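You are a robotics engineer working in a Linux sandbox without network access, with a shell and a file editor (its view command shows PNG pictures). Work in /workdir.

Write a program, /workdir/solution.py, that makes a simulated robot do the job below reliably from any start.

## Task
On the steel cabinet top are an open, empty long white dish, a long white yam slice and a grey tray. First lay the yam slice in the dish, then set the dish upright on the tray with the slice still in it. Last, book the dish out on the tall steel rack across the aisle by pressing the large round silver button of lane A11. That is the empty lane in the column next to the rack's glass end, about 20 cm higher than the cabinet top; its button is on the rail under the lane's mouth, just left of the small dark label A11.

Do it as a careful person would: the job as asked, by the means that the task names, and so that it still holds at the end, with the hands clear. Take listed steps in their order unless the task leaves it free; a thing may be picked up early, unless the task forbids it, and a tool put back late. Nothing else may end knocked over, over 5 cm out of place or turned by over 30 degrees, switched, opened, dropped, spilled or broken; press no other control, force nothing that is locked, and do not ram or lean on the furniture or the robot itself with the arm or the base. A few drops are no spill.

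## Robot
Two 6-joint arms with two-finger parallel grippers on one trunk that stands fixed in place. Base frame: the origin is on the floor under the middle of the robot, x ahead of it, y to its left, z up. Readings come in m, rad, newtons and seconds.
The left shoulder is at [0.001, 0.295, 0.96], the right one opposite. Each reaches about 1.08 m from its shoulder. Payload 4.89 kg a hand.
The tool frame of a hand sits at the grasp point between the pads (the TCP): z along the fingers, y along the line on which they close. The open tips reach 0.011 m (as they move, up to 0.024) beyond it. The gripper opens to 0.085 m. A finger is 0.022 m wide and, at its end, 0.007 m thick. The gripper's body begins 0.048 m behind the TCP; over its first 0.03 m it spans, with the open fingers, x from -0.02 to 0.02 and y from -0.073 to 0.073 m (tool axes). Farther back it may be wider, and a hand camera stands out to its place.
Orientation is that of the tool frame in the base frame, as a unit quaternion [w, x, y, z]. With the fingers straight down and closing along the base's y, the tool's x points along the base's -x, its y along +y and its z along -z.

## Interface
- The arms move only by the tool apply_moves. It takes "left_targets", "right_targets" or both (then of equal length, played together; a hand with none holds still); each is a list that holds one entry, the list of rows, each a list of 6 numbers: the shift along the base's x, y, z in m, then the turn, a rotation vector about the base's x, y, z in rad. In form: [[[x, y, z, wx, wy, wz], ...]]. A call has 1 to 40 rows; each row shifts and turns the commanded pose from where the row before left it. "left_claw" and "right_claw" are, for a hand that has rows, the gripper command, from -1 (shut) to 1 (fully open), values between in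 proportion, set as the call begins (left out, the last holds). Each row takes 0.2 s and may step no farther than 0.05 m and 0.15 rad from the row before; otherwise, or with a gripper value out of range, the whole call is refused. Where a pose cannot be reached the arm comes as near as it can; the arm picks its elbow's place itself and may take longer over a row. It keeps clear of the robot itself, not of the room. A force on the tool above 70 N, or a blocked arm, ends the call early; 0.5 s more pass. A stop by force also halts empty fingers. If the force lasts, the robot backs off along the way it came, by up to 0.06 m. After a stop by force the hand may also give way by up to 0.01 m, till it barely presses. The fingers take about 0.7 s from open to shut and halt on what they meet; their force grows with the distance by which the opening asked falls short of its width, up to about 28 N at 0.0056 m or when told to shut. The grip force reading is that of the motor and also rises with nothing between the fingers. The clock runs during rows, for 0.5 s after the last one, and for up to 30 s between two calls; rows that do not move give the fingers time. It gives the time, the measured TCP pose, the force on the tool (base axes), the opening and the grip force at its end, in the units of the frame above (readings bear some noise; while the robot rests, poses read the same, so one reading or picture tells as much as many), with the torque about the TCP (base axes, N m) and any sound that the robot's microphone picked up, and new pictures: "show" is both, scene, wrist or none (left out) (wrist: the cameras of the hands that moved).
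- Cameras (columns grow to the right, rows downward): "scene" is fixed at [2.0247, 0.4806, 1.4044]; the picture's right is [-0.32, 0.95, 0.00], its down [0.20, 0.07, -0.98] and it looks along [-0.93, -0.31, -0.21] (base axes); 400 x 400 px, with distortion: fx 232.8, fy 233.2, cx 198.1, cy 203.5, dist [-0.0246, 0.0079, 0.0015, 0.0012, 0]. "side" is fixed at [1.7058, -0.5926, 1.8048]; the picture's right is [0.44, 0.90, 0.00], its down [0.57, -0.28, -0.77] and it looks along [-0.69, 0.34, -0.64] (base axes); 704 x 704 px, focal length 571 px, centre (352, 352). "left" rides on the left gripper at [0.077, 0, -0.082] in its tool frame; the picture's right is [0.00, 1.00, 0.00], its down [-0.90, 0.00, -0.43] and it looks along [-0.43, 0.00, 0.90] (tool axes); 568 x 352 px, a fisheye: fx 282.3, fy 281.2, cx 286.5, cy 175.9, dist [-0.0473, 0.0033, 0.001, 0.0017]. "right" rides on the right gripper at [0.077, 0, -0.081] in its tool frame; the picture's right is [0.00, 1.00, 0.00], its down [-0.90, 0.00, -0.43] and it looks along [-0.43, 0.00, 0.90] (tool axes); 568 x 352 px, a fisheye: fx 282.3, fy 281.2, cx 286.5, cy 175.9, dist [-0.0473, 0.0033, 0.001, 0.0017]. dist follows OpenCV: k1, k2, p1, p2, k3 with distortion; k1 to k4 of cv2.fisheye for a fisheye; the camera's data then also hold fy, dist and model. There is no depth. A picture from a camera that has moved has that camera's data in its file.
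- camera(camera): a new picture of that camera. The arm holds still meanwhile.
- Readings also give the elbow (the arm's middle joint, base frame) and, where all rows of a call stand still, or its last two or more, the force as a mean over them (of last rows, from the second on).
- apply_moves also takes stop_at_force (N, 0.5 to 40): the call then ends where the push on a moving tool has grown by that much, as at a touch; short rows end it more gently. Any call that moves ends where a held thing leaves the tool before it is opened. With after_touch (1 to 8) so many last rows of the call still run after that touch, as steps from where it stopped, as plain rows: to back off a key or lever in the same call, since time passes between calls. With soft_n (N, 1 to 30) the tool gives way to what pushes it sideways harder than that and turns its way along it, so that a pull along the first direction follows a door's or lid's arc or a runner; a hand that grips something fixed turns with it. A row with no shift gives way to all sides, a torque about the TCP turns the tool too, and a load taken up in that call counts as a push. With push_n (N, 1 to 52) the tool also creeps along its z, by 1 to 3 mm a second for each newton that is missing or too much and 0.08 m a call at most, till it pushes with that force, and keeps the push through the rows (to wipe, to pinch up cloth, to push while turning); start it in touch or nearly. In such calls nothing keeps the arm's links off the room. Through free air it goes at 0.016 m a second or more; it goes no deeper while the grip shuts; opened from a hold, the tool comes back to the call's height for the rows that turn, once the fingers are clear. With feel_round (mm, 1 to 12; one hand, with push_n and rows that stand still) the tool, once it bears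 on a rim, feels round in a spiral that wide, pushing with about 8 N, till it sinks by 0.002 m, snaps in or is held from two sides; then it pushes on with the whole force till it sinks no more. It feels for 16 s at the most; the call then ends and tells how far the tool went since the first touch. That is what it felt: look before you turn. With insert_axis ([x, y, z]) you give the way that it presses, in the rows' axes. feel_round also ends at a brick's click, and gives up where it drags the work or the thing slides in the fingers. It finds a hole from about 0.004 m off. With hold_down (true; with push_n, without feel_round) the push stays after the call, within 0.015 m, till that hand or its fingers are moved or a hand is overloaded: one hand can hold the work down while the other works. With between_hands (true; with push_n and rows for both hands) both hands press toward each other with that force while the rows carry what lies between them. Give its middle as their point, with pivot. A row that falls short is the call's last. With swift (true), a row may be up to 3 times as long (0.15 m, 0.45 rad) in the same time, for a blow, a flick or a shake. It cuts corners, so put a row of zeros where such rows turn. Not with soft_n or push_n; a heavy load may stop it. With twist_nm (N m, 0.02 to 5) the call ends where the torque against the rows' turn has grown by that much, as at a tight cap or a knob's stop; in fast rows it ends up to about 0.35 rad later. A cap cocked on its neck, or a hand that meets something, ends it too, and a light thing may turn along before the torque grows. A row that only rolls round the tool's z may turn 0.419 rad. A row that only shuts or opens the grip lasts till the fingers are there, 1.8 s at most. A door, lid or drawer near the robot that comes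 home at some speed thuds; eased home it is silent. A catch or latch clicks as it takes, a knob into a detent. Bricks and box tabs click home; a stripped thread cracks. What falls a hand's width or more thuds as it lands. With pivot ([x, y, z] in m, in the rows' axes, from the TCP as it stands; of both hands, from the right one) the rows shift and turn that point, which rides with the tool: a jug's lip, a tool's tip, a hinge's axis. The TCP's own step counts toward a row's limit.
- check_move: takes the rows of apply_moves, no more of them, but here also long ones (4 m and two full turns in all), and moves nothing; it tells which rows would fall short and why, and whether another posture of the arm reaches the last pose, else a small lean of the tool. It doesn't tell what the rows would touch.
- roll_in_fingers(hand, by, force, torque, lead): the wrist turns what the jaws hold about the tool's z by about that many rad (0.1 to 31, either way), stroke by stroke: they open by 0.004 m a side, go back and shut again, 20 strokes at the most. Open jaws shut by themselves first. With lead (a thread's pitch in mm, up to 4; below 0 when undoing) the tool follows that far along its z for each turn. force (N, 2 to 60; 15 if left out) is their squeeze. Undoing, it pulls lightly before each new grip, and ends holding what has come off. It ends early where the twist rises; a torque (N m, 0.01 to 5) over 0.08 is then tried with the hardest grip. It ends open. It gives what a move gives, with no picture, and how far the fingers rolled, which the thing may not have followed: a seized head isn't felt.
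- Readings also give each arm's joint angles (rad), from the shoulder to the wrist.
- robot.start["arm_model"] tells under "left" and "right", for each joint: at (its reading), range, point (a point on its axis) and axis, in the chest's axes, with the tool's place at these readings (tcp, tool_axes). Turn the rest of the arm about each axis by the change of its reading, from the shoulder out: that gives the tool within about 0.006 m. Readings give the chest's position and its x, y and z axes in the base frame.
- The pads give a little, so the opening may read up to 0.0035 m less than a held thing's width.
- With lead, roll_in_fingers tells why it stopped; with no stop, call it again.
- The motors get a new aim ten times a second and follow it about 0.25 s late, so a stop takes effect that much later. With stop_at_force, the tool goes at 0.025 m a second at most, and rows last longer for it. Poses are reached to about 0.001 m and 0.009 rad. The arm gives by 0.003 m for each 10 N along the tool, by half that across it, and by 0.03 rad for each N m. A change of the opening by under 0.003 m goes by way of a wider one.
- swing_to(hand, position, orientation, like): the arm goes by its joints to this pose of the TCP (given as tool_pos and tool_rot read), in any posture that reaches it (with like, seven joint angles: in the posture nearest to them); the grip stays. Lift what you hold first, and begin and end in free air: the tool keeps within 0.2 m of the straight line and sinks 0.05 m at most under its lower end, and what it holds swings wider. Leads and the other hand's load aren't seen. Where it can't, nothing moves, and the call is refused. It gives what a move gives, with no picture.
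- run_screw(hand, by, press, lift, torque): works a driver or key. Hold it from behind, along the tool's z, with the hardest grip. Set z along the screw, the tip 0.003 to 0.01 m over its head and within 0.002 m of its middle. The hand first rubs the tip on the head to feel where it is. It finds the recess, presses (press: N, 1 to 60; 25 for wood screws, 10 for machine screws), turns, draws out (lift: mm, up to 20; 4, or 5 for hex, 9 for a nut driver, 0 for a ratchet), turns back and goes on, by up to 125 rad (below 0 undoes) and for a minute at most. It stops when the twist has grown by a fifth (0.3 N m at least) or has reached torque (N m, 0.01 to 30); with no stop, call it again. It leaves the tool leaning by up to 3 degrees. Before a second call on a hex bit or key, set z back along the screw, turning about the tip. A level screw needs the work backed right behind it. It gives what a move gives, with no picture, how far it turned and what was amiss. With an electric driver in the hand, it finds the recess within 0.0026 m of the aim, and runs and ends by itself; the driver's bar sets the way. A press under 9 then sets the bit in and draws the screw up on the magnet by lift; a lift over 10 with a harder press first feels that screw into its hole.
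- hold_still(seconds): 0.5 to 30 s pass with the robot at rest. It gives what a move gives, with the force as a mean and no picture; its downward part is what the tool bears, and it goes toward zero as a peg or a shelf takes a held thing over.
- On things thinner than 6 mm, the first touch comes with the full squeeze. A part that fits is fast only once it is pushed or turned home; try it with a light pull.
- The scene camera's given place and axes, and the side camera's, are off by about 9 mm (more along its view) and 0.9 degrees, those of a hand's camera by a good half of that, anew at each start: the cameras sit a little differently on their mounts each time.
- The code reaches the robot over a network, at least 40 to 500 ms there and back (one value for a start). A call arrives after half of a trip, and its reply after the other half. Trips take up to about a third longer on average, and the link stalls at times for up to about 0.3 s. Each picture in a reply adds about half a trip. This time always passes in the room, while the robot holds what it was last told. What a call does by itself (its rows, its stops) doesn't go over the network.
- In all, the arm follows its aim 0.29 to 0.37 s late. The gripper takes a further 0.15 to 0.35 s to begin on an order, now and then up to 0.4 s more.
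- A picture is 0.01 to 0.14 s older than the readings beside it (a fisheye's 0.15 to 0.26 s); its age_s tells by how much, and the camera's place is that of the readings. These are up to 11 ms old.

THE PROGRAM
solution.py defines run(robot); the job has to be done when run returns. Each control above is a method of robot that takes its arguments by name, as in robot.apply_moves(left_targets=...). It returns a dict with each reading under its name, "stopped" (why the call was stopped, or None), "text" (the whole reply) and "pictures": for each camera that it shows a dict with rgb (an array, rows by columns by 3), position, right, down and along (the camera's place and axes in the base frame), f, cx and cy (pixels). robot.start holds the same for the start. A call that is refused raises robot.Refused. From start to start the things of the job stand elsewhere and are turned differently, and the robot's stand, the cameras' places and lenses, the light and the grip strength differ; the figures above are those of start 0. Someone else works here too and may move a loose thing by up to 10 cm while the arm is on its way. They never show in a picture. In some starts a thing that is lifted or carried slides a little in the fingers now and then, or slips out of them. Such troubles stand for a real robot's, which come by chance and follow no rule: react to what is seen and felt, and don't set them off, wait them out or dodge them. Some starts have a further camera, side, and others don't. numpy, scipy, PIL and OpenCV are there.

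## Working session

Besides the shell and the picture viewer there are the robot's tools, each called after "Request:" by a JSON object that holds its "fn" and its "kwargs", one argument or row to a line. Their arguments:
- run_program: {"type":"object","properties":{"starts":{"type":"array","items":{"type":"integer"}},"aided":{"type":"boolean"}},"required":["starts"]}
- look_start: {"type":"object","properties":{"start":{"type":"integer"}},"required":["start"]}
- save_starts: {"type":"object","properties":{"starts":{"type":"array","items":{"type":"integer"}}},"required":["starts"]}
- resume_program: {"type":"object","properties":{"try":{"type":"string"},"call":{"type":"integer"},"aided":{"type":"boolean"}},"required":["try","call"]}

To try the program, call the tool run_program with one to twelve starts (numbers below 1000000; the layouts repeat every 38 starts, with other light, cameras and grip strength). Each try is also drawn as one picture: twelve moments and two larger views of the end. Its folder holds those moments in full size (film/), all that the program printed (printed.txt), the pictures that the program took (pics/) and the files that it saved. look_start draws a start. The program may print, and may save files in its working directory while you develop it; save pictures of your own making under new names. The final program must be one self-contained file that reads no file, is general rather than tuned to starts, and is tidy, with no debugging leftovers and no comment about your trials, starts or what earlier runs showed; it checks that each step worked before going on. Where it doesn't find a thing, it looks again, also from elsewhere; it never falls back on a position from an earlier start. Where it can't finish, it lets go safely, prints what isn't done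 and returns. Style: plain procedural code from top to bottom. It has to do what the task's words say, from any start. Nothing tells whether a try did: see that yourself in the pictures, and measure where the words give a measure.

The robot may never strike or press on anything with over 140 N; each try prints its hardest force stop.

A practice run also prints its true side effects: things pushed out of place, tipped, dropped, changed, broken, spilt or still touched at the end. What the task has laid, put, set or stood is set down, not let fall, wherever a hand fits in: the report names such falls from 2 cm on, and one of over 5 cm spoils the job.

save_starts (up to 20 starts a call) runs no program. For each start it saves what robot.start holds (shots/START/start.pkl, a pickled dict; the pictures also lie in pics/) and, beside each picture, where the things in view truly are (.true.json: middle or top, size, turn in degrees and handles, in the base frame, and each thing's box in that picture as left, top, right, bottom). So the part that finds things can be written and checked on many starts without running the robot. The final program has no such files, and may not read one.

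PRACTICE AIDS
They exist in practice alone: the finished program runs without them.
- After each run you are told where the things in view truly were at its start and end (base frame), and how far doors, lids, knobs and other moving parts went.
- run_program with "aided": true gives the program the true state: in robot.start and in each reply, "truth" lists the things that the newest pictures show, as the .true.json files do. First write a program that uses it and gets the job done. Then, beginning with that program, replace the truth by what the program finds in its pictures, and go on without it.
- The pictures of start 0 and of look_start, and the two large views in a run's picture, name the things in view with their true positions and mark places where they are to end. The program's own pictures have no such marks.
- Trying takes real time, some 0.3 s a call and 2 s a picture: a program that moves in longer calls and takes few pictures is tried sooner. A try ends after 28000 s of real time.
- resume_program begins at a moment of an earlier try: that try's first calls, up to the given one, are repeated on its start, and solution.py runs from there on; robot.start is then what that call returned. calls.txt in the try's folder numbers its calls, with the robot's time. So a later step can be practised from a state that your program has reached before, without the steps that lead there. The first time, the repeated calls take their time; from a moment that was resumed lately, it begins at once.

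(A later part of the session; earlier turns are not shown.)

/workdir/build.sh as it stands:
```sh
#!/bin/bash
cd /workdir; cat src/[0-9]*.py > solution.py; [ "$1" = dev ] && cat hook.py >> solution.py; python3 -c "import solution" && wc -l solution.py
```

```bash
cd /workdir && cat src/20_vision.py
```

```text
# ---------------------------------------------------------------- outlines of the things

def polyline(corners, spacing, contrast):
    """Evenly spread outline points: place, direction, and whether the inside is brighter (1), darker (-1) or either."""
    corners = np.asarray(corners, float)
    sides = np.diff(corners, axis=0)
    run_length = np.r_[0, np.cumsum(np.linalg.norm(sides, axis=1))]
    count = max(2, round(run_length[-1] / spacing))
    at = (np.arange(count) + 0.5) * run_length[-1] / count
    points = np.stack([np.interp(at, run_length, column) for column in corners.T], axis=1)
    return np.c_[points, unit(sides)[np.searchsorted(run_length, at) - 1], np.full(count, contrast)]


def rounded_outline(length, width, radius, height, spacings, contrast):
    """A rectangle with round corners; spacings are those on its ends and on its long sides."""
    arcs = []
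    for k, (x, y) in enumerate([(1, 1), (-1, 1), (-1, -1), (1, -1)]):
        angles = np.linspace(0, np.pi / 2, 9) + k * np.pi / 2
        arcs.append(np.c_[x * (length / 2 - radius) + radius * np.cos(angles),
                          y * (width / 2 - radius) + radius * np.sin(angles), np.full(9, height)])
    return np.concatenate([polyline(np.r_[arcs[k - 1][4:], arcs[k][:5]], spacings[k % 2], contrast) for k in range(4)])


def slice_outline():
    """The cut face of the slice: an arc along the skin, two flat ends and a shallow V."""
    half, height = 0.0924, SIZE["slice"][2]
    x = np.linspace(half, -half, 13)
    arc = np.c_[x, 0.0239 - 0.021 * (x / half) ** 2, np.full(13, height)]
    vee = [[-half, -0.0186, height], [0, -0.0245, height], [half, -0.0186, height]]
    return np.r_[polyline(arc, 0.005, 1), polyline([arc[-1], vee[0]], 0.0025, 1),
                 polyline(vee, 0.005, 1), polyline([vee[-1], arc[0]], 0.0025, 1)]


def pad_outline():
    """The edges of the two open pads that the hand camera sees against the room, in the tool's frame."""
    inner, angles = FULL_OPENING / 2, np.radians(np.r_[np.linspace(36, 90, 4), np.linspace(90, 180, 6)])
    x = np.repeat([0.0065, -0.0065], [4, 6]) + 0.0045 * np.cos(angles)
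    side = np.r_[np.c_[x, np.full(10, inner), 0.0055 + 0.0045 * np.sin(angles)], [[-0.011, inner, -0.025]]]
    tip = [side[0] + [0, 0.0065, 0], side[0] + [0, 0.001, 0]]
    pad = np.r_[polyline(tip, 0.0004, -1), polyline(side, 0.0018, -1)]
    return np.r_[pad, pad * [1, -1, 1, -1, 1, -1, 1]]


OUTLINE = {
    "slice": slice_outline(),
    "dish": np.r_[rounded_outline(0.295, 0.0985, 0.027, 0.036, (0.005, 0.011), 0),
                  rounded_outline(0.286, 0.09, 0.025, 0.036, (0.005, 0.011), -1)],
    "tray": rounded_outline(0.378, 0.269, 0.023, 0.019, (0.008, 0.01), 0),
}
FOOT = {"slice": OUTLINE["slice"][:, :3] * [1, 1, 0], "dish": OUTLINE["dish"][:, :3] * [0.87, 0.65, 0]}


# ---------------------------------------------------------------- the hand cameras

def camera_at(eye, rotation):
    """The tool pose that puts the hand's camera at eye."""
    return frame(eye - rotation @ CAMERA, rotation)


def snap(job, hand):
    """Lets the arm settle and takes a picture with its camera."""
    play(job, hand, [STAND_STILL] * 2, show="wrist")
    picture = job["now"]["pictures"][hand]
    camera = frame(picture["position"], np.array([picture["right"], picture["down"], picture["along"]]).T)
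    return {"picture": picture, "image": cv2.GaussianBlur(picture["rgb"].astype(np.float32), (0, 0), 0.7),
            "camera": camera @ job["mount"][hand], "tool": tool_pose(job, hand),
            "opening": job["now"][hand + "_opening"], "blockers": []}


def project(view, points, camera=None):
    """The pixels at which the points show in the fisheye picture."""
    picture, camera = view["picture"], view["camera"] if camera is None else camera
    ray = (points - camera[:3, 3]) @ camera[:3, :3]
    radius = np.hypot(ray[..., 0], ray[..., 1]) + 1e-12
    angle = np.arctan2(radius, ray[..., 2])
    bent = angle * np.polyval(np.r_[picture["dist"][::-1], 1], np.minimum(angle, 1.3) ** 2)
    return ray[..., :2] * (bent / radius)[..., None] * [picture["f"], picture["fy"]] + [picture["cx"], picture["cy"]]


def sample(image, pixels):
    return cv2.remap(image, pixels.astype(np.float32), None, cv2.INTER_LINEAR, borderMode=cv2.BORDER_REPLICATE)


def crossing(view, points, pose, axis, level):
    """Where the sight lines to the points cross a plane of the pose's frame, and whether that is before them."""
    eye = (view["camera"][:3, 3] - pose[:3, 3]) @ pose[:3, :3]
    ray = (points - view["camera"][:3, 3]) @ pose[:3, :3]
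    share = (level - eye[axis]) / (ray[..., axis] + 1e-12)
    return eye + share[..., None] * ray, (share > 0) & (share < 1)


def visible(view, points):
    """Which points are in the picture and not behind the gripper or a thing that it holds."""
    picture, pixels = view["picture"], project(view, points)
    rows, columns = picture["rgb"].shape[:2]
    seen = (pixels > 4).all(axis=-1) & (pixels < [columns - 5, rows - 5]).all(axis=-1)
    seen &= np.hypot(pixels[..., 0] - picture["cx"], pixels[..., 1] - picture["cy"]) < 0.96 * picture["f"]
    inner, tip = view["opening"] / 2, 0.025 - 0.014 * (view["opening"] / FULL_OPENING) ** 2
    for level in (0.012, -0.012):
        hit, before = crossing(view, points, view["tool"], 0, level)
        side, depth = np.abs(hit[..., 1]) - inner, tip - hit[..., 2]
        finger = (side > -0.002) & (depth > -0.002) & (side < 0.011 + 0.8 * np.maximum(depth - 0.012, 0))
        body = (depth > 0.05) & (np.abs(hit[..., 1]) < 0.085)
        seen &= ~(before & (finger | body))
    for name, pose in view["blockers"]:
        for level in (0.0, SIZE[name][2]):
            hit, before = crossing(view, points, pose, 2, level)
            seen &= ~(before & np.all(2 * np.abs(hit[..., :2]) - 0.004 < SIZE[name][:2], axis=-1))
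    return seen


# ---------------------------------------------------------------- fitting outlines to pictures

# How far a fit may be expected to shift and turn its guess, along and about the guess's own axes.
MOUNT_PLAY = np.array([0.0035, 0.0035, 0.0065, 0.005, 0.005, 0.005])
LYING_FLAT = np.array([0.01, 0.01, 0.0002, 0.001, 0.001, 0.1])
ANY_TILT = np.array([0.01, 0.01, 0.01, 0.1, 0.1, 0.1])
NEARLY_KNOWN = np.array([0.002, 0.006, 0.0002, 0.001, 0.001, 0.03])
ROUGHLY_KNOWN = np.array([0.003, 0.006, 0.003, 0.05, 0.03, 0.03])
IN_HAND = np.array([0.008, 0.0015, 0.008, 0.02, 0.08, 0.02])


def nearest_edges(image, pixels, ahead, contrast, reach):
    """For each outline point, the picture's best edge across the outline: its normal, offset and strength."""
    tangent = unit(ahead - pixels)
    normal = tangent[:, ::-1] * [1, -1]
    steps = np.arange(-reach - 1, reach + 1.1, 0.5)
    line = pixels[:, None] + steps[:, None] * normal[:, None]
    profile = sum(sample(image, line + k * tangent[:, None]) for k in (-1.5, 0, 1.5)) / 3
    slope = profile[:, 2:] - profile[:, :-2]
    strength = np.sqrt(np.mean(slope ** 2, axis=-1)) * (contrast[:, None] * slope.sum(axis=-1) >= 0)
    peak = (strength[:, 1:-1] >= strength[:, :-2]) & (strength[:, 1:-1] > strength[:, 2:])
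    best = 1 + np.argmax(peak * np.sqrt(strength[:, 1:-1]) * np.exp(-0.5 * (steps[2:-2] / reach) ** 2), axis=1)
    before, at, after = (strength[np.arange(len(best)), best + k] for k in (-1, 0, 1))
    fraction = np.clip(0.5 * (after - before) / (2 * at - before - after + 1e-6), -0.5, 0.5)
    return normal, steps[best + 1] + 0.5 * fraction, at * peak.any(axis=1)


def fit_outline(views, outline, pixels_of, mask_of, spread, reaches, bloom=0.3, guess=np.zeros(6)):
    """Fits the change of pose that lays the outline on the edges in all views, looking ever fewer pixels far.

    Bright faces look larger than they are; bloom is the growth to be expected, in pixels.
    Gives the change and, by view and point, whether the point lies on an edge and whether it could be seen."""
    points, ahead, contrast = outline[:, :3], outline[:, :3] + 0.0005 * outline[:, 3:6], outline[:, 6]
    change = guess
    for reach in reaches:
        pixels = np.array([pixels_of(view, points, change) for view in views])
        mask = np.array([mask_of(view, points, change) for view in views])
        edges = [nearest_edges(view["image"], at, pixels_of(view, ahead, change), contrast, reach)
                 for view, at in zip(views, pixels)]
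        normal, offset, strength = map(np.array, zip(*edges))
        moved = np.array([[pixels_of(view, points, change + 0.01 * step) for view in views]
                          for step in np.diag(spread)])
        slopes = np.sum((moved - pixels) * normal, axis=-1).reshape(6, -1).T / 0.01
        slopes = np.c_[slopes, bloom * np.tile(contrast, len(views))]
        trust, scale = (mask * np.clip(strength / 6, 0, 1)).ravel() ** 2, max(0.7, reach / 4)
        gaps = np.zeros(offset.size)
        for _ in range(8):
            weighted = slopes.T * trust / (scale ** 2 + gaps ** 2)
            step = np.linalg.solve(weighted @ slopes + np.eye(7), weighted @ offset.ravel() - np.r_[change / spread, 0])
            gaps = offset.ravel() - slopes @ step
        change = change + step[:6] * spread
    on_edge = (np.abs(gaps.reshape(offset.shape)) < 1.2) & (strength > 2.0)
    return change, on_edge & mask, mask


def mount_error(views):
    """How the hand camera really sits, from where the open pads show in its pictures, and the fit's support."""
    mount = np.mean([np.linalg.inv(view["tool"]) @ view["camera"] for view in views], axis=0)
    blend = dict(views[0], image=np.mean([view["image"] for view in views], axis=0))
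    outline, steps, fits = pad_outline(), [0, -1.5, 1.5, -3, 3], []
    for guess in grid(steps, steps, steps, [0], [0], [0]).T * MOUNT_PLAY:
        error, on_edge, _ = fit_outline(
            [blend], outline, lambda view, points, change: project(view, points, nudged(mount, change)),
            lambda view, points, change: np.ones(len(points), bool), MOUNT_PLAY, (12, 8, 4, 2, 2, 2), 0.0, guess)
        fits.append((error, on_edge.mean()))
    return max(fits, key=lambda fit: fit[1])


def calibrate(job, hand, views):
    """Corrects these views, and all later ones of this hand, for how its camera sits on the mount."""
    error, support = mount_error(views)
    if support > 0.7:
        job["mount"][hand] = nudged(job["mount"][hand], error)
        for view in views:
            view["camera"] = nudged(view["camera"], error)
    return support > 0.7


def refined(views, name, pose, spread=LYING_FLAT, reaches=(8, 5, 3, 3)):
    """The pose fitted to the views, the share of its seen outline on edges (support), and the share that is seen.

    A steeply tilted face need not be the brightest, so then edges of either contrast count."""
    outline = OUTLINE[name] * [1, 1, 1, 1, 1, 1, tilt_of(pose) < 0.3]
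    fitted, on_edge, mask = fit_outline(
        views, outline, lambda view, points, change: project(view, carried(nudged(pose, change), points)),
        lambda view, points, change: visible(view, carried(nudged(pose, change), points)), spread, reaches)
    seen = mask.any(axis=0)
    support = np.sum(on_edge.sum(axis=0) / np.maximum(mask.sum(axis=0), 1)) / max(seen.sum(), 1)
    return nudged(pose, fitted), support, seen.mean()


def quality(fit):
    _, support, seen = fit
    return support * np.sqrt(seen)


def edge_map(views, centre, half, cell):
    """The edges that the views show on the level plane through centre, as vectors of twice their angle."""
    steps = (np.arange(-2 * half, 2 * half + 2) - 0.5) * cell / 2
    points = centre + np.stack(np.broadcast_arrays(steps[None], steps[:, None], 0.0), axis=-1)
    size, total, count = (2 * half + 1,) * 2, 0.0, 0.0
    for view in views:
        flat = cv2.GaussianBlur(sample(view["image"], project(view, points)), (0, 0), 0.8)
        slope = cv2.Sobel(flat, -1, 1, 0, scale=1 / 8) + 1j * cv2.Sobel(flat, -1, 0, 1, scale=1 / 8)
        doubled = np.mean(slope ** 2, axis=-1)
        doubled /= np.abs(doubled) + 3.0 ** 2
        edges = cv2.resize(np.dstack([doubled.real, doubled.imag]), size, interpolation=cv2.INTER_AREA)
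        seen = visible(view, points[::2, ::2])
        total += seen[..., None] * edges
        count += seen
    return cv2.GaussianBlur((total / np.maximum(count, 1)[..., None]).astype(np.float32), (0, 0), 0.7)


def candidates(views, name, centre, reach, keep):
    """The level poses within reach of centre at which the thing's outline best matches the edges."""
    outline, cell = OUTLINE[name], 0.003
    radius, half = int(np.abs(outline[:, :2]).max(axis=0) @ [1, 0.4] / cell) + 2, int(reach / cell)
    edges = edge_map(views, centre + outline[0, 2] * UP, half + radius, cell)
    yaws, scores = np.radians(np.arange(0, 360 if name == "slice" else 180, 3)), []
    for yaw in yaws:
        column, row = (np.round(outline[:, :3] @ euler(yaw).T / cell).astype(int) + radius).T[:2]
        angle = 2 * (yaw + np.arctan2(outline[:, 4], outline[:, 3]))
        template = np.zeros((2 * radius + 1, 2 * radius + 1, 2), np.float32)
        np.add.at(template, (row, column), -np.c_[np.cos(angle), np.sin(angle)])
        scores.append(cv2.matchTemplate(edges, template, cv2.TM_CCORR))
    scores, poses = np.array(scores), []
    for _ in range(keep):
        turn, row, column = np.unravel_index(np.argmax(scores), scores.shape)
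        poses.append(frame(centre + cell * np.array([column - half, row - half, 0]), euler(yaws[turn])))
        near_turns = np.arange(turn - 4, turn + 5) % len(yaws)
        scores[near_turns, max(row - 5, 0):row + 6, max(column - 5, 0):column + 6] = -np.inf
    return poses


def search(views, name, centre, reach):
    """The best fit of the thing lying level within reach of centre."""
    return max((refined(views, name, pose) for pose in candidates(views, name, centre, reach, 6)), key=quality)


def search_tilted(views, name, centre, reach):
    """The best fit of the thing where it may rest on or lean against another."""
    fits, top = [], SIZE[name][2] * UP
    for height in (0.008, 0.022, 0.036):
        for pose in candidates(views[:1], name, np.r_[centre[:2], TOP + height], reach, 2):
            for roll, pitch in ((0, 0), (0, 0.31), (0, -0.31), (0.35, 0), (-0.35, 0), (0.7, 0), (-0.7, 0)):
                guess = pose @ frame(top, euler(0, pitch, roll)) @ frame(-top)
                fits.append(refined(views, name, guess, ANY_TILT, (12, 8, 5, 3)))
    return max((refined(views, name, fit[0], ANY_TILT) for fit in sorted(fits, key=quality)[-5:]), key=quality)


def slide_in_hand(view, name, expected):
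    """How the held thing has slid along, down or round in the fingers, as a change of pose, and the fit's support."""
    fits = []
    for along, down, tilt in grid([0, -0.01, 0.01], [0, 0.008], [0, -0.12, 0.12]).T:
        guess = nudged(expected, [along, 0, -down, 0, tilt, 0])
        pose, support, _ = refined([view], name, guess, IN_HAND, (12, 8, 5, 3, 3))
        slid = np.linalg.inv(expected) @ pose
        change = np.r_[slid[:3, 3], Rotation.from_matrix(slid[:3, :3]).as_rotvec()]
        fits.append((change, support - 2 * np.linalg.norm(change[:3]) - 0.2 * abs(change[4])))
    return max(fits, key=lambda fit: fit[1])
```

```bash
cd /workdir && cat src/30_table.py
```

```text
# ---------------------------------------------------------------- finding the things on the cabinet top

def outside(job, name, points):
    """How far the points lie outside the thing's rim, seen from above; below zero within it."""
    local = carried(np.linalg.inv(job[name]), points)
    return np.max(np.abs(local[..., :2]) - np.array(SIZE[name][:2]) / 2, axis=-1)


def settled(job, name, pose):
    """The pose laid flat on what is under it: the cabinet top, the tray or the dish."""
    ground = frame(TOP * UP)
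    for under in MAY_LIE_ON[name]:
        if outside(job, under, pose[:3, 3]) < 0:
            ground = job[under] @ frame(FLOOR_THICKNESS * UP)
    local = np.linalg.inv(ground) @ pose
    return ground @ frame(local[:3, 3] * [1, 1, 0], euler(heading(local)))


def on_a_rim(job, name, pose):
    """Whether the thing, in that pose, would lie across the rim of the dish or the tray."""
    gaps = [outside(job, under, carried(pose, FOOT[name])) for under in MAY_LIE_ON[name]]
    return any(gap.min() < -0.006 < gap.max() for gap in gaps)


def park(job):
    """Brings the right hand well above the cabinet top."""
    return go(job, "right", frame([0.5, -0.5, 1.3], pointing(0.0)), FULL_OPENING)


def survey(job, names):
    """Sweeps the right hand's camera over all that the arm reaches and notes roughly where the named things are."""
    for _ in range(3):
        views, turn = [], next(job["sweeps"])
        for azimuth, radius, height, pitch in ((10, 0.38, 1.33, 5), (-28, 0.38, 1.33, 5), (-65, 0.38, 1.33, 5),
                                               (-40, 0.62, 1.27, 10), (-5, 0.65, 1.25, 15)):
            yaw = np.radians(azimuth + turn)
            place = SHOULDER["right"] * [1, 1, 0] + [radius * np.cos(yaw), radius * np.sin(yaw), height]
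            if go(job, "right", frame(place, pointing(yaw, np.radians(pitch))), FULL_OPENING):
                views.append(snap(job, "right"))
        if views and calibrate(job, "right", views):
            for name in names:
                job[name] = search(views, name, np.array([0.65, -0.55, TOP]), 0.56)[0]
            return
    raise Stuck("the right hand's camera gives no good view of the cabinet top")


def look_at(job, target, distance, aside):
    """A view of the target from above, aside by that share of the distance; None where the arm cannot give one."""
    dx, dy, _ = target - SHOULDER["right"]
    rotations = pointing(np.arctan2(dy, dx), np.radians([0, 10, 20, 30, 40, -10, -20]))
    goals = camera_at(target - distance * rotations @ [-0.25, aside, 0.97], rotations)
    goals = goals[in_reach("right", goals, 0.01) & (goals[:, 2, 3] > TOP + 0.12)]
    if go(job, "right", goals, FULL_OPENING) or (park(job) and go(job, "right", goals)):
        return snap(job, "right")
    return None


def shows_well(view, name, pose):
    return (visible(view, carried(pose, OUTLINE[name][:, :3])).mean() > 0.95
            and np.linalg.norm(view["camera"][:3, 3] - pose[:3, 3]) < 0.36)


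def look_closely(job, name, views):
    """Measures the thing near its last known place, adding views from both sides until the fit is clear."""
    own = []
    for aside in (0.0, 0.35, -0.35):
        centre = settled(job, name, job[name])[:3, 3]
        if not own and views and shows_well(views[-1], name, job[name]):
            view = views[-1]
        else:
            view = look_at(job, centre, 0.4 if name == "tray" else 0.32, aside)
        if view is None:
            continue
        own.append(view)
        views.append(view)
        pose, support, seen = fit = refined(own, name, settled(job, name, search(own, name, centre, 0.2)[0]))
        if quality(fit) > 0.5:
            job[name] = pose
        if support > 0.78 and seen > 0.8 and not on_a_rim(job, name, pose):
            return True
    if not own:
        return False
    if MAY_LIE_ON[name]:
        tilted = search_tilted(own, name, centre, 0.2)
        if quality(tilted) > quality(fit) + (0.0 if on_a_rim(job, name, pose) else 0.2):
            pose, support, seen = tilted
    found = support > 0.6 and seen > 0.7
    if found:
        job[name] = pose
    return found


def locate(job, name, views):
    """Finds the thing where it was last, or else anywhere on the cabinet top."""
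    if look_closely(job, name, views):
        return
    for _ in range(3):
        survey(job, [name])
        views.clear()
        if look_closely(job, name, views):
            return
    raise Stuck(f"the {name} was not found")


def still_there(job, view, name):
    """Checks from close by that the thing has stayed where it was seen; where enough of it shows, sharpens its pose.

    After a doubt the thing is looked for afresh, so a second doubt at the same place is put down to the light."""
    spread = NEARLY_KNOWN if tilt_of(job[name]) < 0.02 else ROUGHLY_KNOWN
    pose, support, seen = refined([view], name, job[name], spread, (12, 8, 5, 3, 3))
    change = np.linalg.inv(job[name]) @ pose
    if support > 0.55 and seen > 0.05 and np.linalg.norm(change[:2, 3]) < 0.01 and abs(heading(change)) < 0.06:
        if seen > 0.2:
            job[name] = pose
        return True
    doubted_before = np.linalg.norm(job[name][:2, 3] - job["doubted"].get(name, np.inf)) < 0.006
    job["doubted"][name] = job[name][:2, 3]
    return doubted_before


def slice_in_dish(job):
    inside = np.linalg.inv(job["dish"]) @ job["slice"]
    return np.all(np.abs(inside[:3, 3]) < [0.05, 0.02, 0.016]) and abs(inside[1, 0]) < 0.3 and tilt_of(inside) < 0.2


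def dish_on_tray(job):
    on_tray = np.linalg.inv(job["tray"]) @ job["dish"]
    return np.all(np.abs(carried(on_tray, FOOT["dish"])) < [0.173, 0.117, 0.013]) and tilt_of(on_tray) < 0.07


# ---------------------------------------------------------------- choosing grips and spots

def slice_grips(job):
    """Tool poses across the slice's width, in its frame, with their costs; the fingers keep off the dish's wall."""
    flip, pitch, roll, along = grid([0, np.pi], np.radians([0, -10, 10, -20, 20, -30, 30]),
                                    np.radians([0, -6, 6, -12, 12]), [0, -0.02, 0.02, -0.04, 0.04])
    rotations = pointing(flip, pitch, roll)
    tips = 0.006 + 0.011 * np.abs(np.sin(pitch)) + 0.035 * np.abs(np.sin(roll))
    grips = frame(np.c_[along, 0 * along, tips] - 0.02 * rotations[:, :, 2], rotations)
    corners = grid([-0.011, 0.011], [-0.04, -0.031, 0.031, 0.04], [0.018], [1])
    fingers = (job["slice"] @ grips @ corners)[:, :3].transpose(0, 2, 1)
    below_rim = job["dish"][2, 3] + SIZE["dish"][2] - fingers[..., 2]
    in_wall = np.minimum(0.007 - np.abs(outside(job, "dish", fingers) + 0.003), below_rim).max(axis=1)
    cost = np.abs(pitch) + 3 * np.abs(roll) + 12 * np.abs(along) + 150 * np.maximum(in_wall, 0)
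    camera_clear = (grips @ np.r_[CAMERA, 1])[:, 2] > 0.065
    return grips[camera_clear], cost[camera_clear]


def dish_grips(job):
    """Tool poses that pinch the middle of a long wall, in the dish's frame, with their costs."""
    side, flip, pitch = grid([0, np.pi], [0, np.pi], np.radians([0, -8, 8, -16, 16, -24, 24, -32, 32, -40, 40]))
    wall = frame(np.zeros(3), euler(side)) @ frame([0, -0.0462, SIZE["dish"][2]], euler(0, 0, WALL_LEAN))
    rotations = pointing(flip, pitch)
    grips = wall @ frame(-0.010 * UP - 0.013 * rotations[:, :, 2], rotations)
    crowding = np.sign(grips[:, 1, 3]) * (np.linalg.inv(job["dish"]) @ job["slice"])[1, 3]
    camera_clear = (grips @ np.r_[CAMERA, 1])[:, 2] > 0.072
    return grips[camera_clear], (0.8 * np.abs(pitch) + 25 * crowding)[camera_clear]


def spots_for(name):
    """The poses in which the thing may be set down, in the frame of its destination, with their costs."""
    if name == "slice":
        return frame(FLOOR_THICKNESS * UP, euler(np.array([0, np.pi]))), np.zeros(2)
    shares = [0, -0.5, 0.5, -0.8, 0.8, -1, 1]
    end, angle, along, across = grid([0, np.pi], np.radians([0, -10, 10, -20, 20, -28, 28]), shares, shares)
    cos, sin = np.abs(np.cos(angle)), np.abs(np.sin(angle))
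    room = np.c_[0.157 - 0.1325 * cos - 0.034 * sin, 0.097 - 0.1325 * sin - 0.034 * cos]
    offset = np.c_[along, across] * room
    cost = 0.5 * np.abs(angle) + np.sum(0.004 / (0.012 + room - np.abs(offset)), axis=1)
    return frame(np.c_[offset, np.full(len(end), FLOOR_THICKNESS)], euler(end + angle)), cost


def workable(poses, spare):
    """Whether the right arm reaches the poses, also raised and drawn back."""
    return (in_reach("right", poses, spare) & in_reach("right", shifted(poses, 0.04 * UP), spare / 2)
            & in_reach("right", backed(poses, 0.06), spare / 2))


def plan(job, name, grips, grip_cost):
    """The cheapest pair of a grip and a spot that the arm can do, with reach to spare if possible; or None."""
    spots, spot_cost = spots_for(name)
    pick, place = job[name] @ grips[:, None], job[DESTINATION[name]] @ spots @ grips[:, None]
    first_spin, (span, _, spin) = arm_angles("right", pick)[2], arm_angles("right", place)
    cost = (grip_cost[:, None] + spot_cost + 0.03 * np.abs(first_spin) + 0.04 * np.abs(spin - first_spin)
            + 8 * np.maximum(0, span - 0.78) + 2 * np.maximum(0, pick[..., 2, 2] + 0.87))
    camera_clear = (pick @ np.r_[CAMERA, 1])[..., 2] > TOP + 0.065
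    for spare in (0.002, 0.0):
        possible = workable(place, spare) & (job["held"] == name or workable(pick, 2 * spare) & camera_clear)
        if possible.any():
            grip, spot = np.unravel_index(np.argmin(np.where(possible, cost, np.inf)), cost.shape)
            return grips[grip], spots[spot]
    return None


# ---------------------------------------------------------------- picking up and setting down

# The least slide in the fingers that the camera tells reliably: along x, y, z and about them.
LEAST_SLIDE = {"slice": (0.006, np.inf, 0.005, np.inf, 0.085, np.inf),
               "dish": (np.inf, 0.004, 0.005, 0.06, 0.03, np.inf)}


def fingers_empty(job):
    return job["now"]["right_opening"] < 0.002


def holds(job, name):
    """Whether the gripped thing is still between the fingers; its pose follows the tool."""
    job["held"] = None if fingers_empty(job) else name
    job[name] = tool_pose(job, "right") @ np.linalg.inv(job["grip"])
    return job["held"] is not None


def back_off(job, opening):
    """Sets the fingers to that opening and draws them back clear of the things."""
    job["held"] = None
    pause(job, "right", 5, opening)
    slide(job, "right", -0.05 * tool_pose(job, "right")[:3, 2], 0.01)


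def unmoved(job, name):
    """Looks whether the thing, and the slice in it, still lies where it was seen."""
    view = snap(job, "right")
    return still_there(job, view, name) and (name == "slice" or still_there(job, view, "slice"))


def pick_up(job, name):
    """Grips the thing and lifts it to carrying height; False where it has to be looked for again."""
    grips, costs = slice_grips(job) if name == "slice" else dish_grips(job)
    for failed in job["failed"][name]:
        costs = costs + 0.5 * (np.abs(grips - failed).max(axis=(1, 2)) < 0.001)
    planned = plan(job, name, grips, costs)
    if planned is None:
        raise Stuck(f"the arm cannot reach to bring the {name} to the {DESTINATION[name]}")
    grip = planned[0]
    opening = 0.015 if name == "dish" else 0.061 if outside(job, "dish", job["slice"][:3, 3]) < 0.05 else 0.07
    if not go(job, "right", backed(job[name] @ grip, 0.06), FULL_OPENING if name == "slice" else opening):
        job["failed"][name].append(grip)
        return False
    if not unmoved(job, name):
        return False
    goal = job[name] @ grip
    if go(job, "right", backed(goal, 0.04), opening) and pause(job, "right"):
        go(job, "right", goal, touch=5, step=0.005)
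    if np.linalg.norm((tool_pose(job, "right") - goal)[:3, 3]) < 0.011:
        pause(job, "right", 1, 0.0)
        narrowest, widest = GRIPPED_WIDTH[name]
        if unmoved(job, name) and narrowest < job["now"]["right_opening"] < widest:
            job["held"], job["grip"] = name, np.linalg.inv(job[name]) @ tool_pose(job, "right")
            lowest = carried(job[name], FOOT[name])[:, 2].min()
            slide(job, "right", max(TOP + CARRY_HEIGHT[name] - lowest, 0.015) * UP, 0.01)
            return holds(job, name)
    job["failed"][name].append(grip)
    back_off(job, opening)
    return False


def check_hold(job, name):
    """A view with the thing in hand, from which its grip is corrected for any slide."""
    view = snap(job, "right")
    if holds(job, name):
        change, support = slide_in_hand(view, name, job[name])
        if support > 0.7:
            job[name] = nudged(job[name], change * (np.abs(change) > LEAST_SLIDE[name]))
            job["grip"] = np.linalg.inv(job[name]) @ view["tool"]
        view["blockers"].append((name, job[name]))
    return view


def carry_to(job, name, pose):
    """Carries the held thing to just above the pose; True where it arrives.

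    The slice travels aslant to its final heading, as it would roll off a rim that ran along under it."""
    stops = [shifted(pose, (CARRY_HEIGHT[name] - FLOOR_THICKNESS) * UP)]
    if name == "slice" and np.linalg.norm((pose - job[name])[:2, 3]) > 0.02:
        turn = wrapped(heading(job[name]) - heading(pose))
        aslant = nudged(stops[0], [0, 0, 0, 0, 0, np.copysign(np.clip(abs(turn), 1.0, 2.1), turn)])
        stops = [frame(np.r_[job[name][:2, 3], aslant[2, 3]], aslant[:3, :3]), aslant] + stops
    for stop in stops:
        arrived = go(job, "right", stop @ job["grip"], step=0.02, turn=0.1, pivot=np.linalg.inv(job["grip"])[:3, 3])
        if not holds(job, name):
            return False
    return arrived


def find_destination(job, name):
    """Looks for a destination that has been moved, by carrying the held thing to and fro over its last place."""
    target, middle, views = DESTINATION[name], tool_pose(job, "right"), []
    for along, across in ((-0.12, 0), (0, 0.07), (0.12, 0), (0, -0.07)):
        shift = euler(heading(middle)) @ [along, across, 0]
        if holds(job, name) and go(job, "right", shifted(middle, np.outer([1, 0.6, 0.3], shift)), step=0.02):
            views.append(check_hold(job, name))
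    if not (holds(job, name) and views):
        return False
    pose, support, seen = search(views, target, job[target][:3, 3], 0.12)
    found = support > 0.6 and seen > 0.4
    if found:
        job[target] = pose
    return found


def lower(job, name, depth):
    """Lowers the held thing until it bears, by depth at most, and tells how far it went."""
    height = tool_pose(job, "right")[2, 3]
    slide(job, "right", -depth * UP, 0.003, touch=4 if name == "slice" else 6)
    return height - tool_pose(job, "right")[2, 3]


def release(job, name):
    if holds(job, name):
        back_off(job, job["now"]["right_opening"] + (0.007 if name == "slice" else 0.01))


def set_down(job, name, pose):
    """Lowers the held thing into the pose and lets go; where it bears too early, it is lifted again."""
    if carry_to(job, name, pose):
        gap = job[name][2, 3] - pose[2, 3]
        sunk = lower(job, name, gap + 0.01)
        if sunk > gap - 0.011:
            release(job, name)
        else:
            slide(job, "right", sunk * UP, 0.01)


def let_go(job):
    """Sets down whatever the right hand holds, right where it is."""
    name = job["held"]
    if name and holds(job, name):
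        lower(job, name, job[name][2, 3] - TOP + 0.01)
        release(job, name)


def deliver(job, name):
    """Brings the held thing to its destination; where that fails, it goes back to where it came from."""
    target = DESTINATION[name]
    origin = frame(np.r_[job[name][:2, 3], TOP + FLOOR_THICKNESS], euler(heading(job[name])))
    check_hold(job, name)
    for _ in range(4):
        planned = job["held"] and plan(job, name, job["grip"][None], np.zeros(1))
        if not (planned and carry_to(job, name, job[target] @ planned[1])):
            break
        view = check_hold(job, name)
        if job["held"] and still_there(job, view, target):
            set_down(job, name, job[target] @ planned[1])
        if not (job["held"] and find_destination(job, name)):
            break
    if job["held"]:
        carry_to(job, name, origin)
        let_go(job)


def fill_and_serve(job):
    """Brings the slice into the dish and the dish onto the tray, looking before and after each move."""
    survey(job, SIZE)
    for _ in range(14):
        views = []
        locate(job, "dish", views)
        locate(job, "slice", views)
        name, job["done"] = "slice", 0
        if slice_in_dish(job):
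            name, job["done"] = "dish", 1
            locate(job, "tray", views)
            if dish_on_tray(job):
                job["done"] = 2
                park(job)
                return
        if pick_up(job, name):
            deliver(job, name)
        if fingers_empty(job):
            back_off(job, 0.0)
        if name == "dish":
            job["slice"] = job["dish"]
    raise Stuck(f"the {name} would not stay where it belongs")
```

```bash
cd /workdir && cat src/40_rack.py; cat hook.py; cat f.sh; cat fault.py
```

```text
# ---------------------------------------------------------------- finding lane A11

LABEL_CELL = 0.0004


def wall_frame(position, yaw):
    """A frame on an upright face that is seen looking along yaw: x to the right, y down, z into the face."""
    return frame(position, euler(yaw) @ np.array([[0.0, 0, 1], [-1, 0, 0], [0, -1, 0]]))


def rail_response(views, rays, ranges):
    """By ray, range and phase in height: how well level edges there fall into step with the rails' pitch."""
    phases, rail_count, slopes = 35, 7, np.linspace(-2.5, 2.5, 2501)
    heights = LANE_LEVEL + RAIL_PITCH * ((np.arange(rail_count * phases + 1) - 0.5) / phases - rail_count / 2)
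    edges, count = 0.0, 0.0
    for view in views:
        eye = view["camera"][:3, 3]
        fan = eye + rays[:, None] + slopes[:, None] * UP
        at = np.clip(np.searchsorted(slopes, (heights - eye[2]) / ranges[:, None]), 0, len(slopes) - 1)
        step = np.abs(np.diff(sample(view["image"][..., 1], project(view, fan))[:, at]))
        seen = visible(view, fan)[:, at[:, 1:]]
        step = step / (step + 10.0)
        step -= np.sum(step * seen, axis=-1, keepdims=True) / np.maximum(seen.sum(axis=-1, keepdims=True), 1)
        edges += (step * seen).reshape(len(rays), len(ranges), rail_count, phases).sum(axis=2)
        count += seen.sum(axis=-1) / phases
    half = round(RAIL_HEIGHT / 2 / RAIL_PITCH * phases)
    both_edges = (np.roll(edges, half, axis=-1) + np.roll(edges, -half, axis=-1)) / 2
    return both_edges / np.maximum(count, rail_count)[..., None]


def rack_corner(views):
    """The left end of the rack's front at the lane's level, from views above one another, or None.

    The front is the upright plane with the most rails on it; its end is where they leave off."""
    bearings, ranges = np.radians(np.arange(-60, 140, 1.5)), np.geomspace(0.25, 1.3, 110)
    rays = np.c_[np.cos(bearings), np.sin(bearings), 0 * bearings]
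    rails, planes = rail_response(views, rays, ranges), []
    for yaw, distance in grid(np.radians(np.arange(130)), ranges[ranges < 0.9]).T:
        reach = distance / np.maximum(np.cos(bearings - yaw), 0.01)
        hits = np.flatnonzero(reach < ranges[-1])
        cells = np.searchsorted(np.sqrt(ranges[1:] * ranges[:-1]), reach[hits])
        scores = np.sum(rails[hits, cells] * np.abs(rails[hits, cells]), axis=0)
        planes.append((scores.max(), np.argmax(scores), yaw, hits, cells))
    score, phase, yaw, hits, cells = max(planes, key=lambda plane: plane[0])
    if score < 0.2:
        return None
    along = maximum_filter(rails, (1, 5, 3), mode="wrap")[hits, cells, phase]
    end = np.argmax(np.cumsum(along - 0.22 * np.percentile(along, 95)))
    return wall_frame(np.r_[views[0]["camera"][:2, 3], LANE_LEVEL] + ranges[cells[end]] * rays[hits[end]], yaw)


def label_template():
    """The label A11 with a strip of rail round it, drawn from its strokes in mm."""
    letter = [[[-8.3, 3.1], [-5.9, -3.1], [-5.5, -3.1], [-3.0, 3.1]], [[-7.3, 0.9], [-4.0, 0.9]]]
    digit = np.array([[-1.1, -2.2], [0.85, -3.1], [0.85, 2.8], [-1.0, 2.8], [2.8, 2.8]])
    strokes = [np.round(np.array(stroke) * 10 + [134, 82]).astype(np.int32)
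               for stroke in letter + [digit, digit + [5.55, 0]]]
    drawing = np.full((164, 268), 255, np.uint8)
    drawing[19:145, 18:250] = 0
    cv2.polylines(drawing, strokes, False, 255, 13)
    return cv2.resize(cv2.GaussianBlur(drawing.astype(np.float32), (0, 0), 5.5), (67, 41), interpolation=cv2.INTER_AREA)


def find_label(view, wall, reach):
    """Where A11 reads best within reach of the wall frame's origin, and how well its worst character matches."""
    template, grey, matches = label_template(), view["picture"]["rgb"].mean(axis=-1, dtype=np.float32), []
    columns, rows = np.round(np.array(reach) / LABEL_CELL).astype(int)
    x, y = np.meshgrid(np.arange(-columns - 33, columns + 34), np.arange(-rows - 20, rows + 21))
    eye = view["camera"][:3, 3]
    for scale in np.geomspace(0.8, 1.2, 14):
        points = carried(wall, np.stack([x, y, 0 * x], axis=-1) * LABEL_CELL / scale)
        flat = sample(grey, project(view, points))
        scores = cv2.matchTemplate(flat, template, cv2.TM_CCOEFF_NORMED) + 0.05
        for left, right in ((9, 29), (28, 43), (42, 58)):
            character = cv2.matchTemplate(flat[9:-9, left:right - 67], template[9:-9, left:right], cv2.TM_CCOEFF_NORMED)
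            scores = np.minimum(scores, cv2.dilate(character, np.ones((2, 2))))
        row, column = np.unravel_index(np.argmax(scores), scores.shape)
        place = eye + scale * (points[row + 20, column + 33] - eye)
        matches.append((frame(place, wall[:3, :3]), scores[row, column]))
    return max(matches, key=lambda match: match[1])


def face(job, wall, distance):
    """A view of the wall frame's origin from that distance in front of it, or None."""
    yaw, pitch, spin = grid(np.radians([0, -12, -24, -36]), np.radians([90, 78, 66]), np.radians([0, -45, -90, 45]))
    sight = pointing(np.arctan2(wall[1, 2], wall[0, 2]) + yaw, pitch) @ euler(spin)
    goals = camera_at(wall[:3, 3] - distance * sight[:, :, 2], sight @ euler(0, 0.3))
    _, swing, wrist_spin = arm_angles("left", goals)
    cost = np.abs(yaw) + np.abs(pitch - np.pi / 2) + 0.15 * np.abs(wrist_spin) + 3 * np.maximum(0, swing - 0.85)
    return snap(job, "left") if go(job, "left", goals[np.argsort(cost)], FULL_OPENING, touch=10) else None


def find_lane(job):
    """The frame of the label A11: the rack is found from afar, then its rail is read from the end inward."""
    for place, distance in (([0.42, 0.25], 0.26), ([0.46, 0.15], 0.22), ([0.36, 0.2], 0.24)):
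        views = []
        for height, azimuth in ((1.36, -5), (1.36, 60), (1.28, 60), (1.28, -5)):
            rotations = pointing(np.radians(azimuth), np.radians([50, 42]))
            if go(job, "left", camera_at(np.r_[place, height], rotations), FULL_OPENING):
                views.append(snap(job, "left"))
        corner = rack_corner(views) if views and calibrate(job, "left", views) else None
        if corner is None:
            continue
        for along in (0.1, 0.32, -0.12):
            wall = corner @ frame([along, 0, 0])
            view = face(job, wall, distance)
            if view is not None:
                label, match = find_label(view, wall, (0.15, 0.05))
                if match > 0.83:
                    return label
    raise Stuck("the label of lane A11 was not found")


# ---------------------------------------------------------------- pressing its button

def sight_crossing(eyes, points):
    """The point on the second sight line that comes nearest to the first one."""
    first, second = unit(np.subtract(points, eyes))
    shares = np.linalg.lstsq(np.c_[first, -second], eyes[1] - eyes[0], rcond=None)[0]
    return eyes[1] + shares[1] * second


def aim_at_button(job, label):
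    """Brings the fingers before the button; gives the label's frame as measured from two sides, or None."""
    first = face(job, label, 0.2)
    if first is None:
        return None
    label, match = find_label(first, label, (0.02, 0.02))
    inward = label[:3, 2]
    yaw, pitch, spin = grid(np.radians([0, -8, -16]), np.radians([90, 82, 74]), np.radians([0, -45, -90, 45]))
    rotations = pointing(np.arctan2(inward[1], inward[0]) + yaw, pitch) @ euler(spin)
    touching = backed(frame(carried(label, LABEL_TO_BUTTON), rotations), SHUT_TIPS)
    _, swing, wrist_spin = arm_angles("left", touching)
    cost = np.abs(yaw) + np.abs(pitch - np.pi / 2) + 0.1 * np.abs(wrist_spin) + 3 * np.maximum(0, swing - 1.0)
    touching = touching[np.argsort(cost)]
    touching = touching[in_reach("left", shifted(touching, 0.025 * inward))]
    if match < 0.83 or not go(job, "left", shifted(touching, -0.04 * inward), touch=10):
        return None
    second = snap(job, "left")
    again, match = find_label(second, label, (0.025, 0.025))
    place = sight_crossing([first["camera"][:3, 3], second["camera"][:3, 3]], [label[:3, 3], again[:3, 3]])
    if match < 0.8 or np.linalg.norm(place - label[:3, 3]) > 0.03:
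        return None
    return frame(place, label[:3, :3])


def press_button(job, label):
    """Pushes the shut fingertips onto the button in small steps until it is home; True where it gave way."""
    inward = label[:3, 2]
    touching = backed(frame(carried(label, LABEL_TO_BUTTON), tool_pose(job, "left")[:3, :3]), SHUT_TIPS)
    pause(job, "left", 1, 0.0)
    if not go(job, "left", shifted(touching, -0.012 * inward), touch=3, step=0.004):
        return False
    pause(job, "left", 3)
    free, clicked, depths = np.array(job["now"]["left_contact_force"]), False, []
    for _ in range(26):
        play(job, "left", [[*(0.0012 * inward), 0.0, 0.0, 0.0]] + [STAND_STILL] * 3)
        push = (free - job["now"]["left_contact_force"]) @ inward
        clicked |= "click" in str(job["now"].get("heard"))
        if push > 1.5:
            depths.append(job["now"]["left_tool_pos"] @ inward)
        if push > 7.0:
            return clicked or depths[-1] - depths[0] > 0.003
    return clicked


def book_out(job):
    """Presses the button of lane A11, measuring it anew where it does not give way."""
    label = find_lane(job)
    for _ in range(3):
        measured = aim_at_button(job, label)
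        pressed = measured is not None and press_button(job, measured)
        slide(job, "left", -0.08 * label[:3, 2], 0.01)
        if pressed:
            return
    raise Stuck("the button did not give way")


# ---------------------------------------------------------------- the job

def run(robot):
    steps = ["the slice is not in the dish", "the dish is not on the tray", "lane A11 is not booked out"]
    job = {"robot": robot, "now": robot.start, "mount": {"left": np.eye(4), "right": np.eye(4)}, "held": None,
           "sweeps": itertools.cycle([0, 9, -9]), "doubted": {}, "failed": {"slice": [], "dish": []}, "done": 0}
    try:
        fill_and_serve(job)
        book_out(job)
        print("Done: the slice is in the dish, the dish is on the tray and lane A11 is booked out.")
    except (Stuck, robot.Refused) as trouble:
        let_go(job)
        print(f"Not done ({trouble}):", "; ".join(steps[job["done"]:]))


# ---- development hook ----
import pickle as _pk, time as _tm, traceback as _tb
_LOG=[]; _F=None; _TRUTH={}; _JOB={}
_N={'slice':'yam slice','dish':'long dish','tray':'service tray'}
def job_log(*a):
    t=_JOB['job']['now']['time_s'] if _JOB else 0
    with np.printoptions(precision=3,suppress=True,linewidth=200):
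        if _F: print('%.0f'%t,*[round(float(x),3) if isinstance(x,(float,np.floating)) else x for x in a],file=_F,flush=True)
def _pose(p): return '(%.3f %.3f %.3f y%.0f t%.0f)'%(*p[:3,3],np.degrees(heading(p)),np.degrees(tilt_of(p)))
def _err(name,p):
    t=_TRUTH.get(name)
    if t is None: return ''
    c=carried(p,[0,0,t['size'][2]/2])-t['centre']; a=wrapped(heading(p)-np.radians(t['yaw']))
    if name!='slice': a=wrapped(2*a)/2
    c=c@euler(np.radians(t['yaw']))*1000
    return 'err[%.0f %.0f %.0f y%.1f] tilt %s'%(*c,np.degrees(a),t['tilt'])
def _wrap(fn,after):
    f=globals()[fn]
    def g(*a,**k):
        r=f(*a,**k); after(r,*a,**k); return r
    globals()[fn]=g
def _snap(v,job,hand):
    import inspect
    tag='/'.join(f.function for f in inspect.stack()[2:7] if f.function!='g')
    n=job['now']; tr=n.get('truth',[])
    for k,nm in _N.items():
        for t in tr:
            if t['name']==nm and t['centre'][2]<1.06 and 'yaw' in t: _TRUTH[k]=t
    _LOG.append(dict(tag=tag,cam=hand,pic=v['picture'],truth=tr,mount=job['mount'][hand].copy(),r={k:x for k,x in n.items() if k not in('pictures','arm_model','truth')}))
    job_log('  snap',len(_LOG)-1,tag.split('/')[0],np.array(n[hand+'_tool_pos']),'open',n[hand+'_opening'])
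_wrap('snap',_snap)
def _play(r,job,hand,rows,*a,**o):
    n=job['now']
    if n['stopped'] or n.get('heard'): job_log('  STOP',hand,str(n['stopped'])[:70],'heard',n.get('heard'),np.array(n[hand+'_tool_pos']),np.array(n[hand+'_contact_force']),n[hand+'_opening'])
    elif hand=='left' and len(rows)==4 and n['left_opening']<0.01: job_log('  step',np.array(n['left_tool_pos'])*1000,np.array(n['left_contact_force']))
_wrap('play',_play)
_wrap('way_to',lambda r,job,hand,goals,**k: r is None and job_log('  NO WAY',hand,len(np.reshape(goals,(-1,4,4))),np.reshape(goals,(-1,4,4))[:1,:3,3]))
_wrap('mount_error',lambda r,v: job_log('mount',r[1],r[0]*1000))
for _s in ('search','search_tilted'): _wrap(_s,lambda r,v,name,*a,_s=_s: job_log(_s,name,len(v),_pose(r[0]),'sup',r[1],'seen',r[2],_err(name,r[0])))
_wrap('refined',lambda r,v,name,pose,spread=None,searches=None: searches==(12,8,5,3,3) and (spread is NEARLY_KNOWN or spread is ROUGHLY_KNOWN) and job_log('track',name,_pose(r[0]),'sup',r[1],'seen',r[2],'moved',(np.linalg.inv(pose)@r[0])[:3,3]*1000,_err(name,r[0])))
_wrap('slide_in_hand',lambda r,v,name,e: job_log('in hand',name,_pose(nudged(e,r[0])),'sup',r[1],'slid',r[0]*1000,_err(name,nudged(e,r[0]))))
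_wrap('plan',lambda r,job,name,g,c: job_log('plan',name,None if r is None else ('grip',r[0][:3,3],r[0][:3,2],'spot',_pose(r[1]))))
_wrap('lower',lambda r,job,name,d: job_log('lower',name,'asked',d,'went',r))
_wrap('rail_response',lambda r,*a: job_log('rails',r.max()))
_wrap('rack_corner',lambda r,v: job_log('corner',None if r is None else (r[:3,3],np.degrees(np.arctan2(r[1,2],r[0,2])))))
_wrap('find_label',lambda r,*a: job_log('label',r[0][:3,3],r[1]))
_wrap('sight_crossing',lambda r,*a: job_log('crossing',r))
_EV=[]
for _s in ('pick_up','deliver','still_there','find_destination','slice_in_dish','dish_on_tray','look_closely','survey','press_button','let_go'):
    def _a(r,job,*a,_s=_s):
        _JOB['job']=job; nm=[x for x in a if isinstance(x,str)]
        job_log('==',_s,*nm,r)
        if _s not in('look_closely','still_there','slice_in_dish','dish_on_tray') or (not r and _s in('look_closely','still_there')): _EV.append(_s[:5]+''.join(':'+x[0] for x in nm)+('' if r or r is None else '!'))
    _wrap(_s,_a)
_run=run
def run(robot):
    global _F
    _F=open('debug.txt','w'); t0=_tm.process_time()
    f=fill_and_serve
    def first(job): _JOB['job']=job; f(job)
    globals()['fill_and_serve']=first
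    try: _run(robot)
    except Exception: _tb.print_exc()
    print(' '.join(_EV),'| t=%.0f cpu=%.0f pics=%d'%(_JOB['job']['now']['time_s'],_tm.process_time()-t0,len(_LOG)))
    _pk.dump(_LOG,open('log.pkl','wb')); _F.close()
#!/bin/bash
grep -v "snap\|== look_closely .* True\|== still_there .* True\|step \[\|== survey\|== deliver\|== let_go" runs/$1/debug.txt | sed 's/stopped in row \([0-9]*\) (right hand): the/r\1/; s/array//g; s/ tilt 0$//; s/ seen 1.0//; s/  */ /g' | cut -c1-170 | sed -n "$2p"

# ---- development: simulated drops and moved destinations ----
_go=go; _deliver=deliver; _DONE={}; _R={}
def go(job,hand,goals,opening=None,touch=None,**pace):
    name=job['held']
    if 'drop' in MODE and 'pivot' in pace and name not in _DONE:
        want=_R.setdefault(name,_R['rng'].uniform(*{'slice':(-0.05,0.11),'dish':(0.09,0.19)}[name]))
        path=path_between(hand,tool_pose(job,hand),goals,**pace)
        if path is not None:
            d=np.linalg.norm((path@np.r_[pace['pivot'],1])[:,:2]-job[DESTINATION[name]][:2,3],axis=1); k=None
            if want>0 and d.min()<want+0.005<d.max() and np.ptp(d)>0.02: k=max(2,int(np.argmin(abs(d-want))))
            if want<=0 and d.max()<0.02 and len(path)>6: k=len(path)-3+int(want*110)
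            if k is not None:
                _DONE[name]=1; play(job,hand,rows_of(path[:k+1]))
                if holds(job,name):
                    job_log('FAULT drop',name,d[k],_pose(job[name])); _EV.append('DROP')
                    pause(job,'right',5,0.075 if name=='slice' else 0.03); slide(job,'right',0.04*UP,0.02); pause(job,'right',1,0.0)
                return False
    return _go(job,hand,goals,opening,touch,**pace)
def deliver(job,name):
    if 'move' in MODE and ('m',name) not in _DONE:
        _DONE['m',name]=1; r=_R['rng']; a=r.choice([r.uniform(0,6.28),0.0,np.pi],p=[.6,.2,.2]); d=r.uniform(0.03,0.1); t=DESTINATION[name]
        c=[d*np.cos(a),d*np.sin(a),0,0,0,r.uniform(-0.12,0.12)*(np.sin(a)**2>1e-6)]; job[t]=nudged(job[t],c); job_log('FAULT move',t,np.array(c)); _EV.append('MOVE')
    return _deliver(job,name)
_run2=run
def run(robot):
    _DONE.clear(); _R.clear(); _R['rng']=np.random.default_rng(int(robot.start['right_tool_pos'][0]*1e4))
    globals()['book_out']=lambda job: None; _run2(robot)
```

```bash
cd /workdir && sed -i 's/spread=None,searches=None: searches==/spread=None,reaches=None: reaches==/' hook.py && ./build.sh dev
```

```text
1103 solution.py
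```

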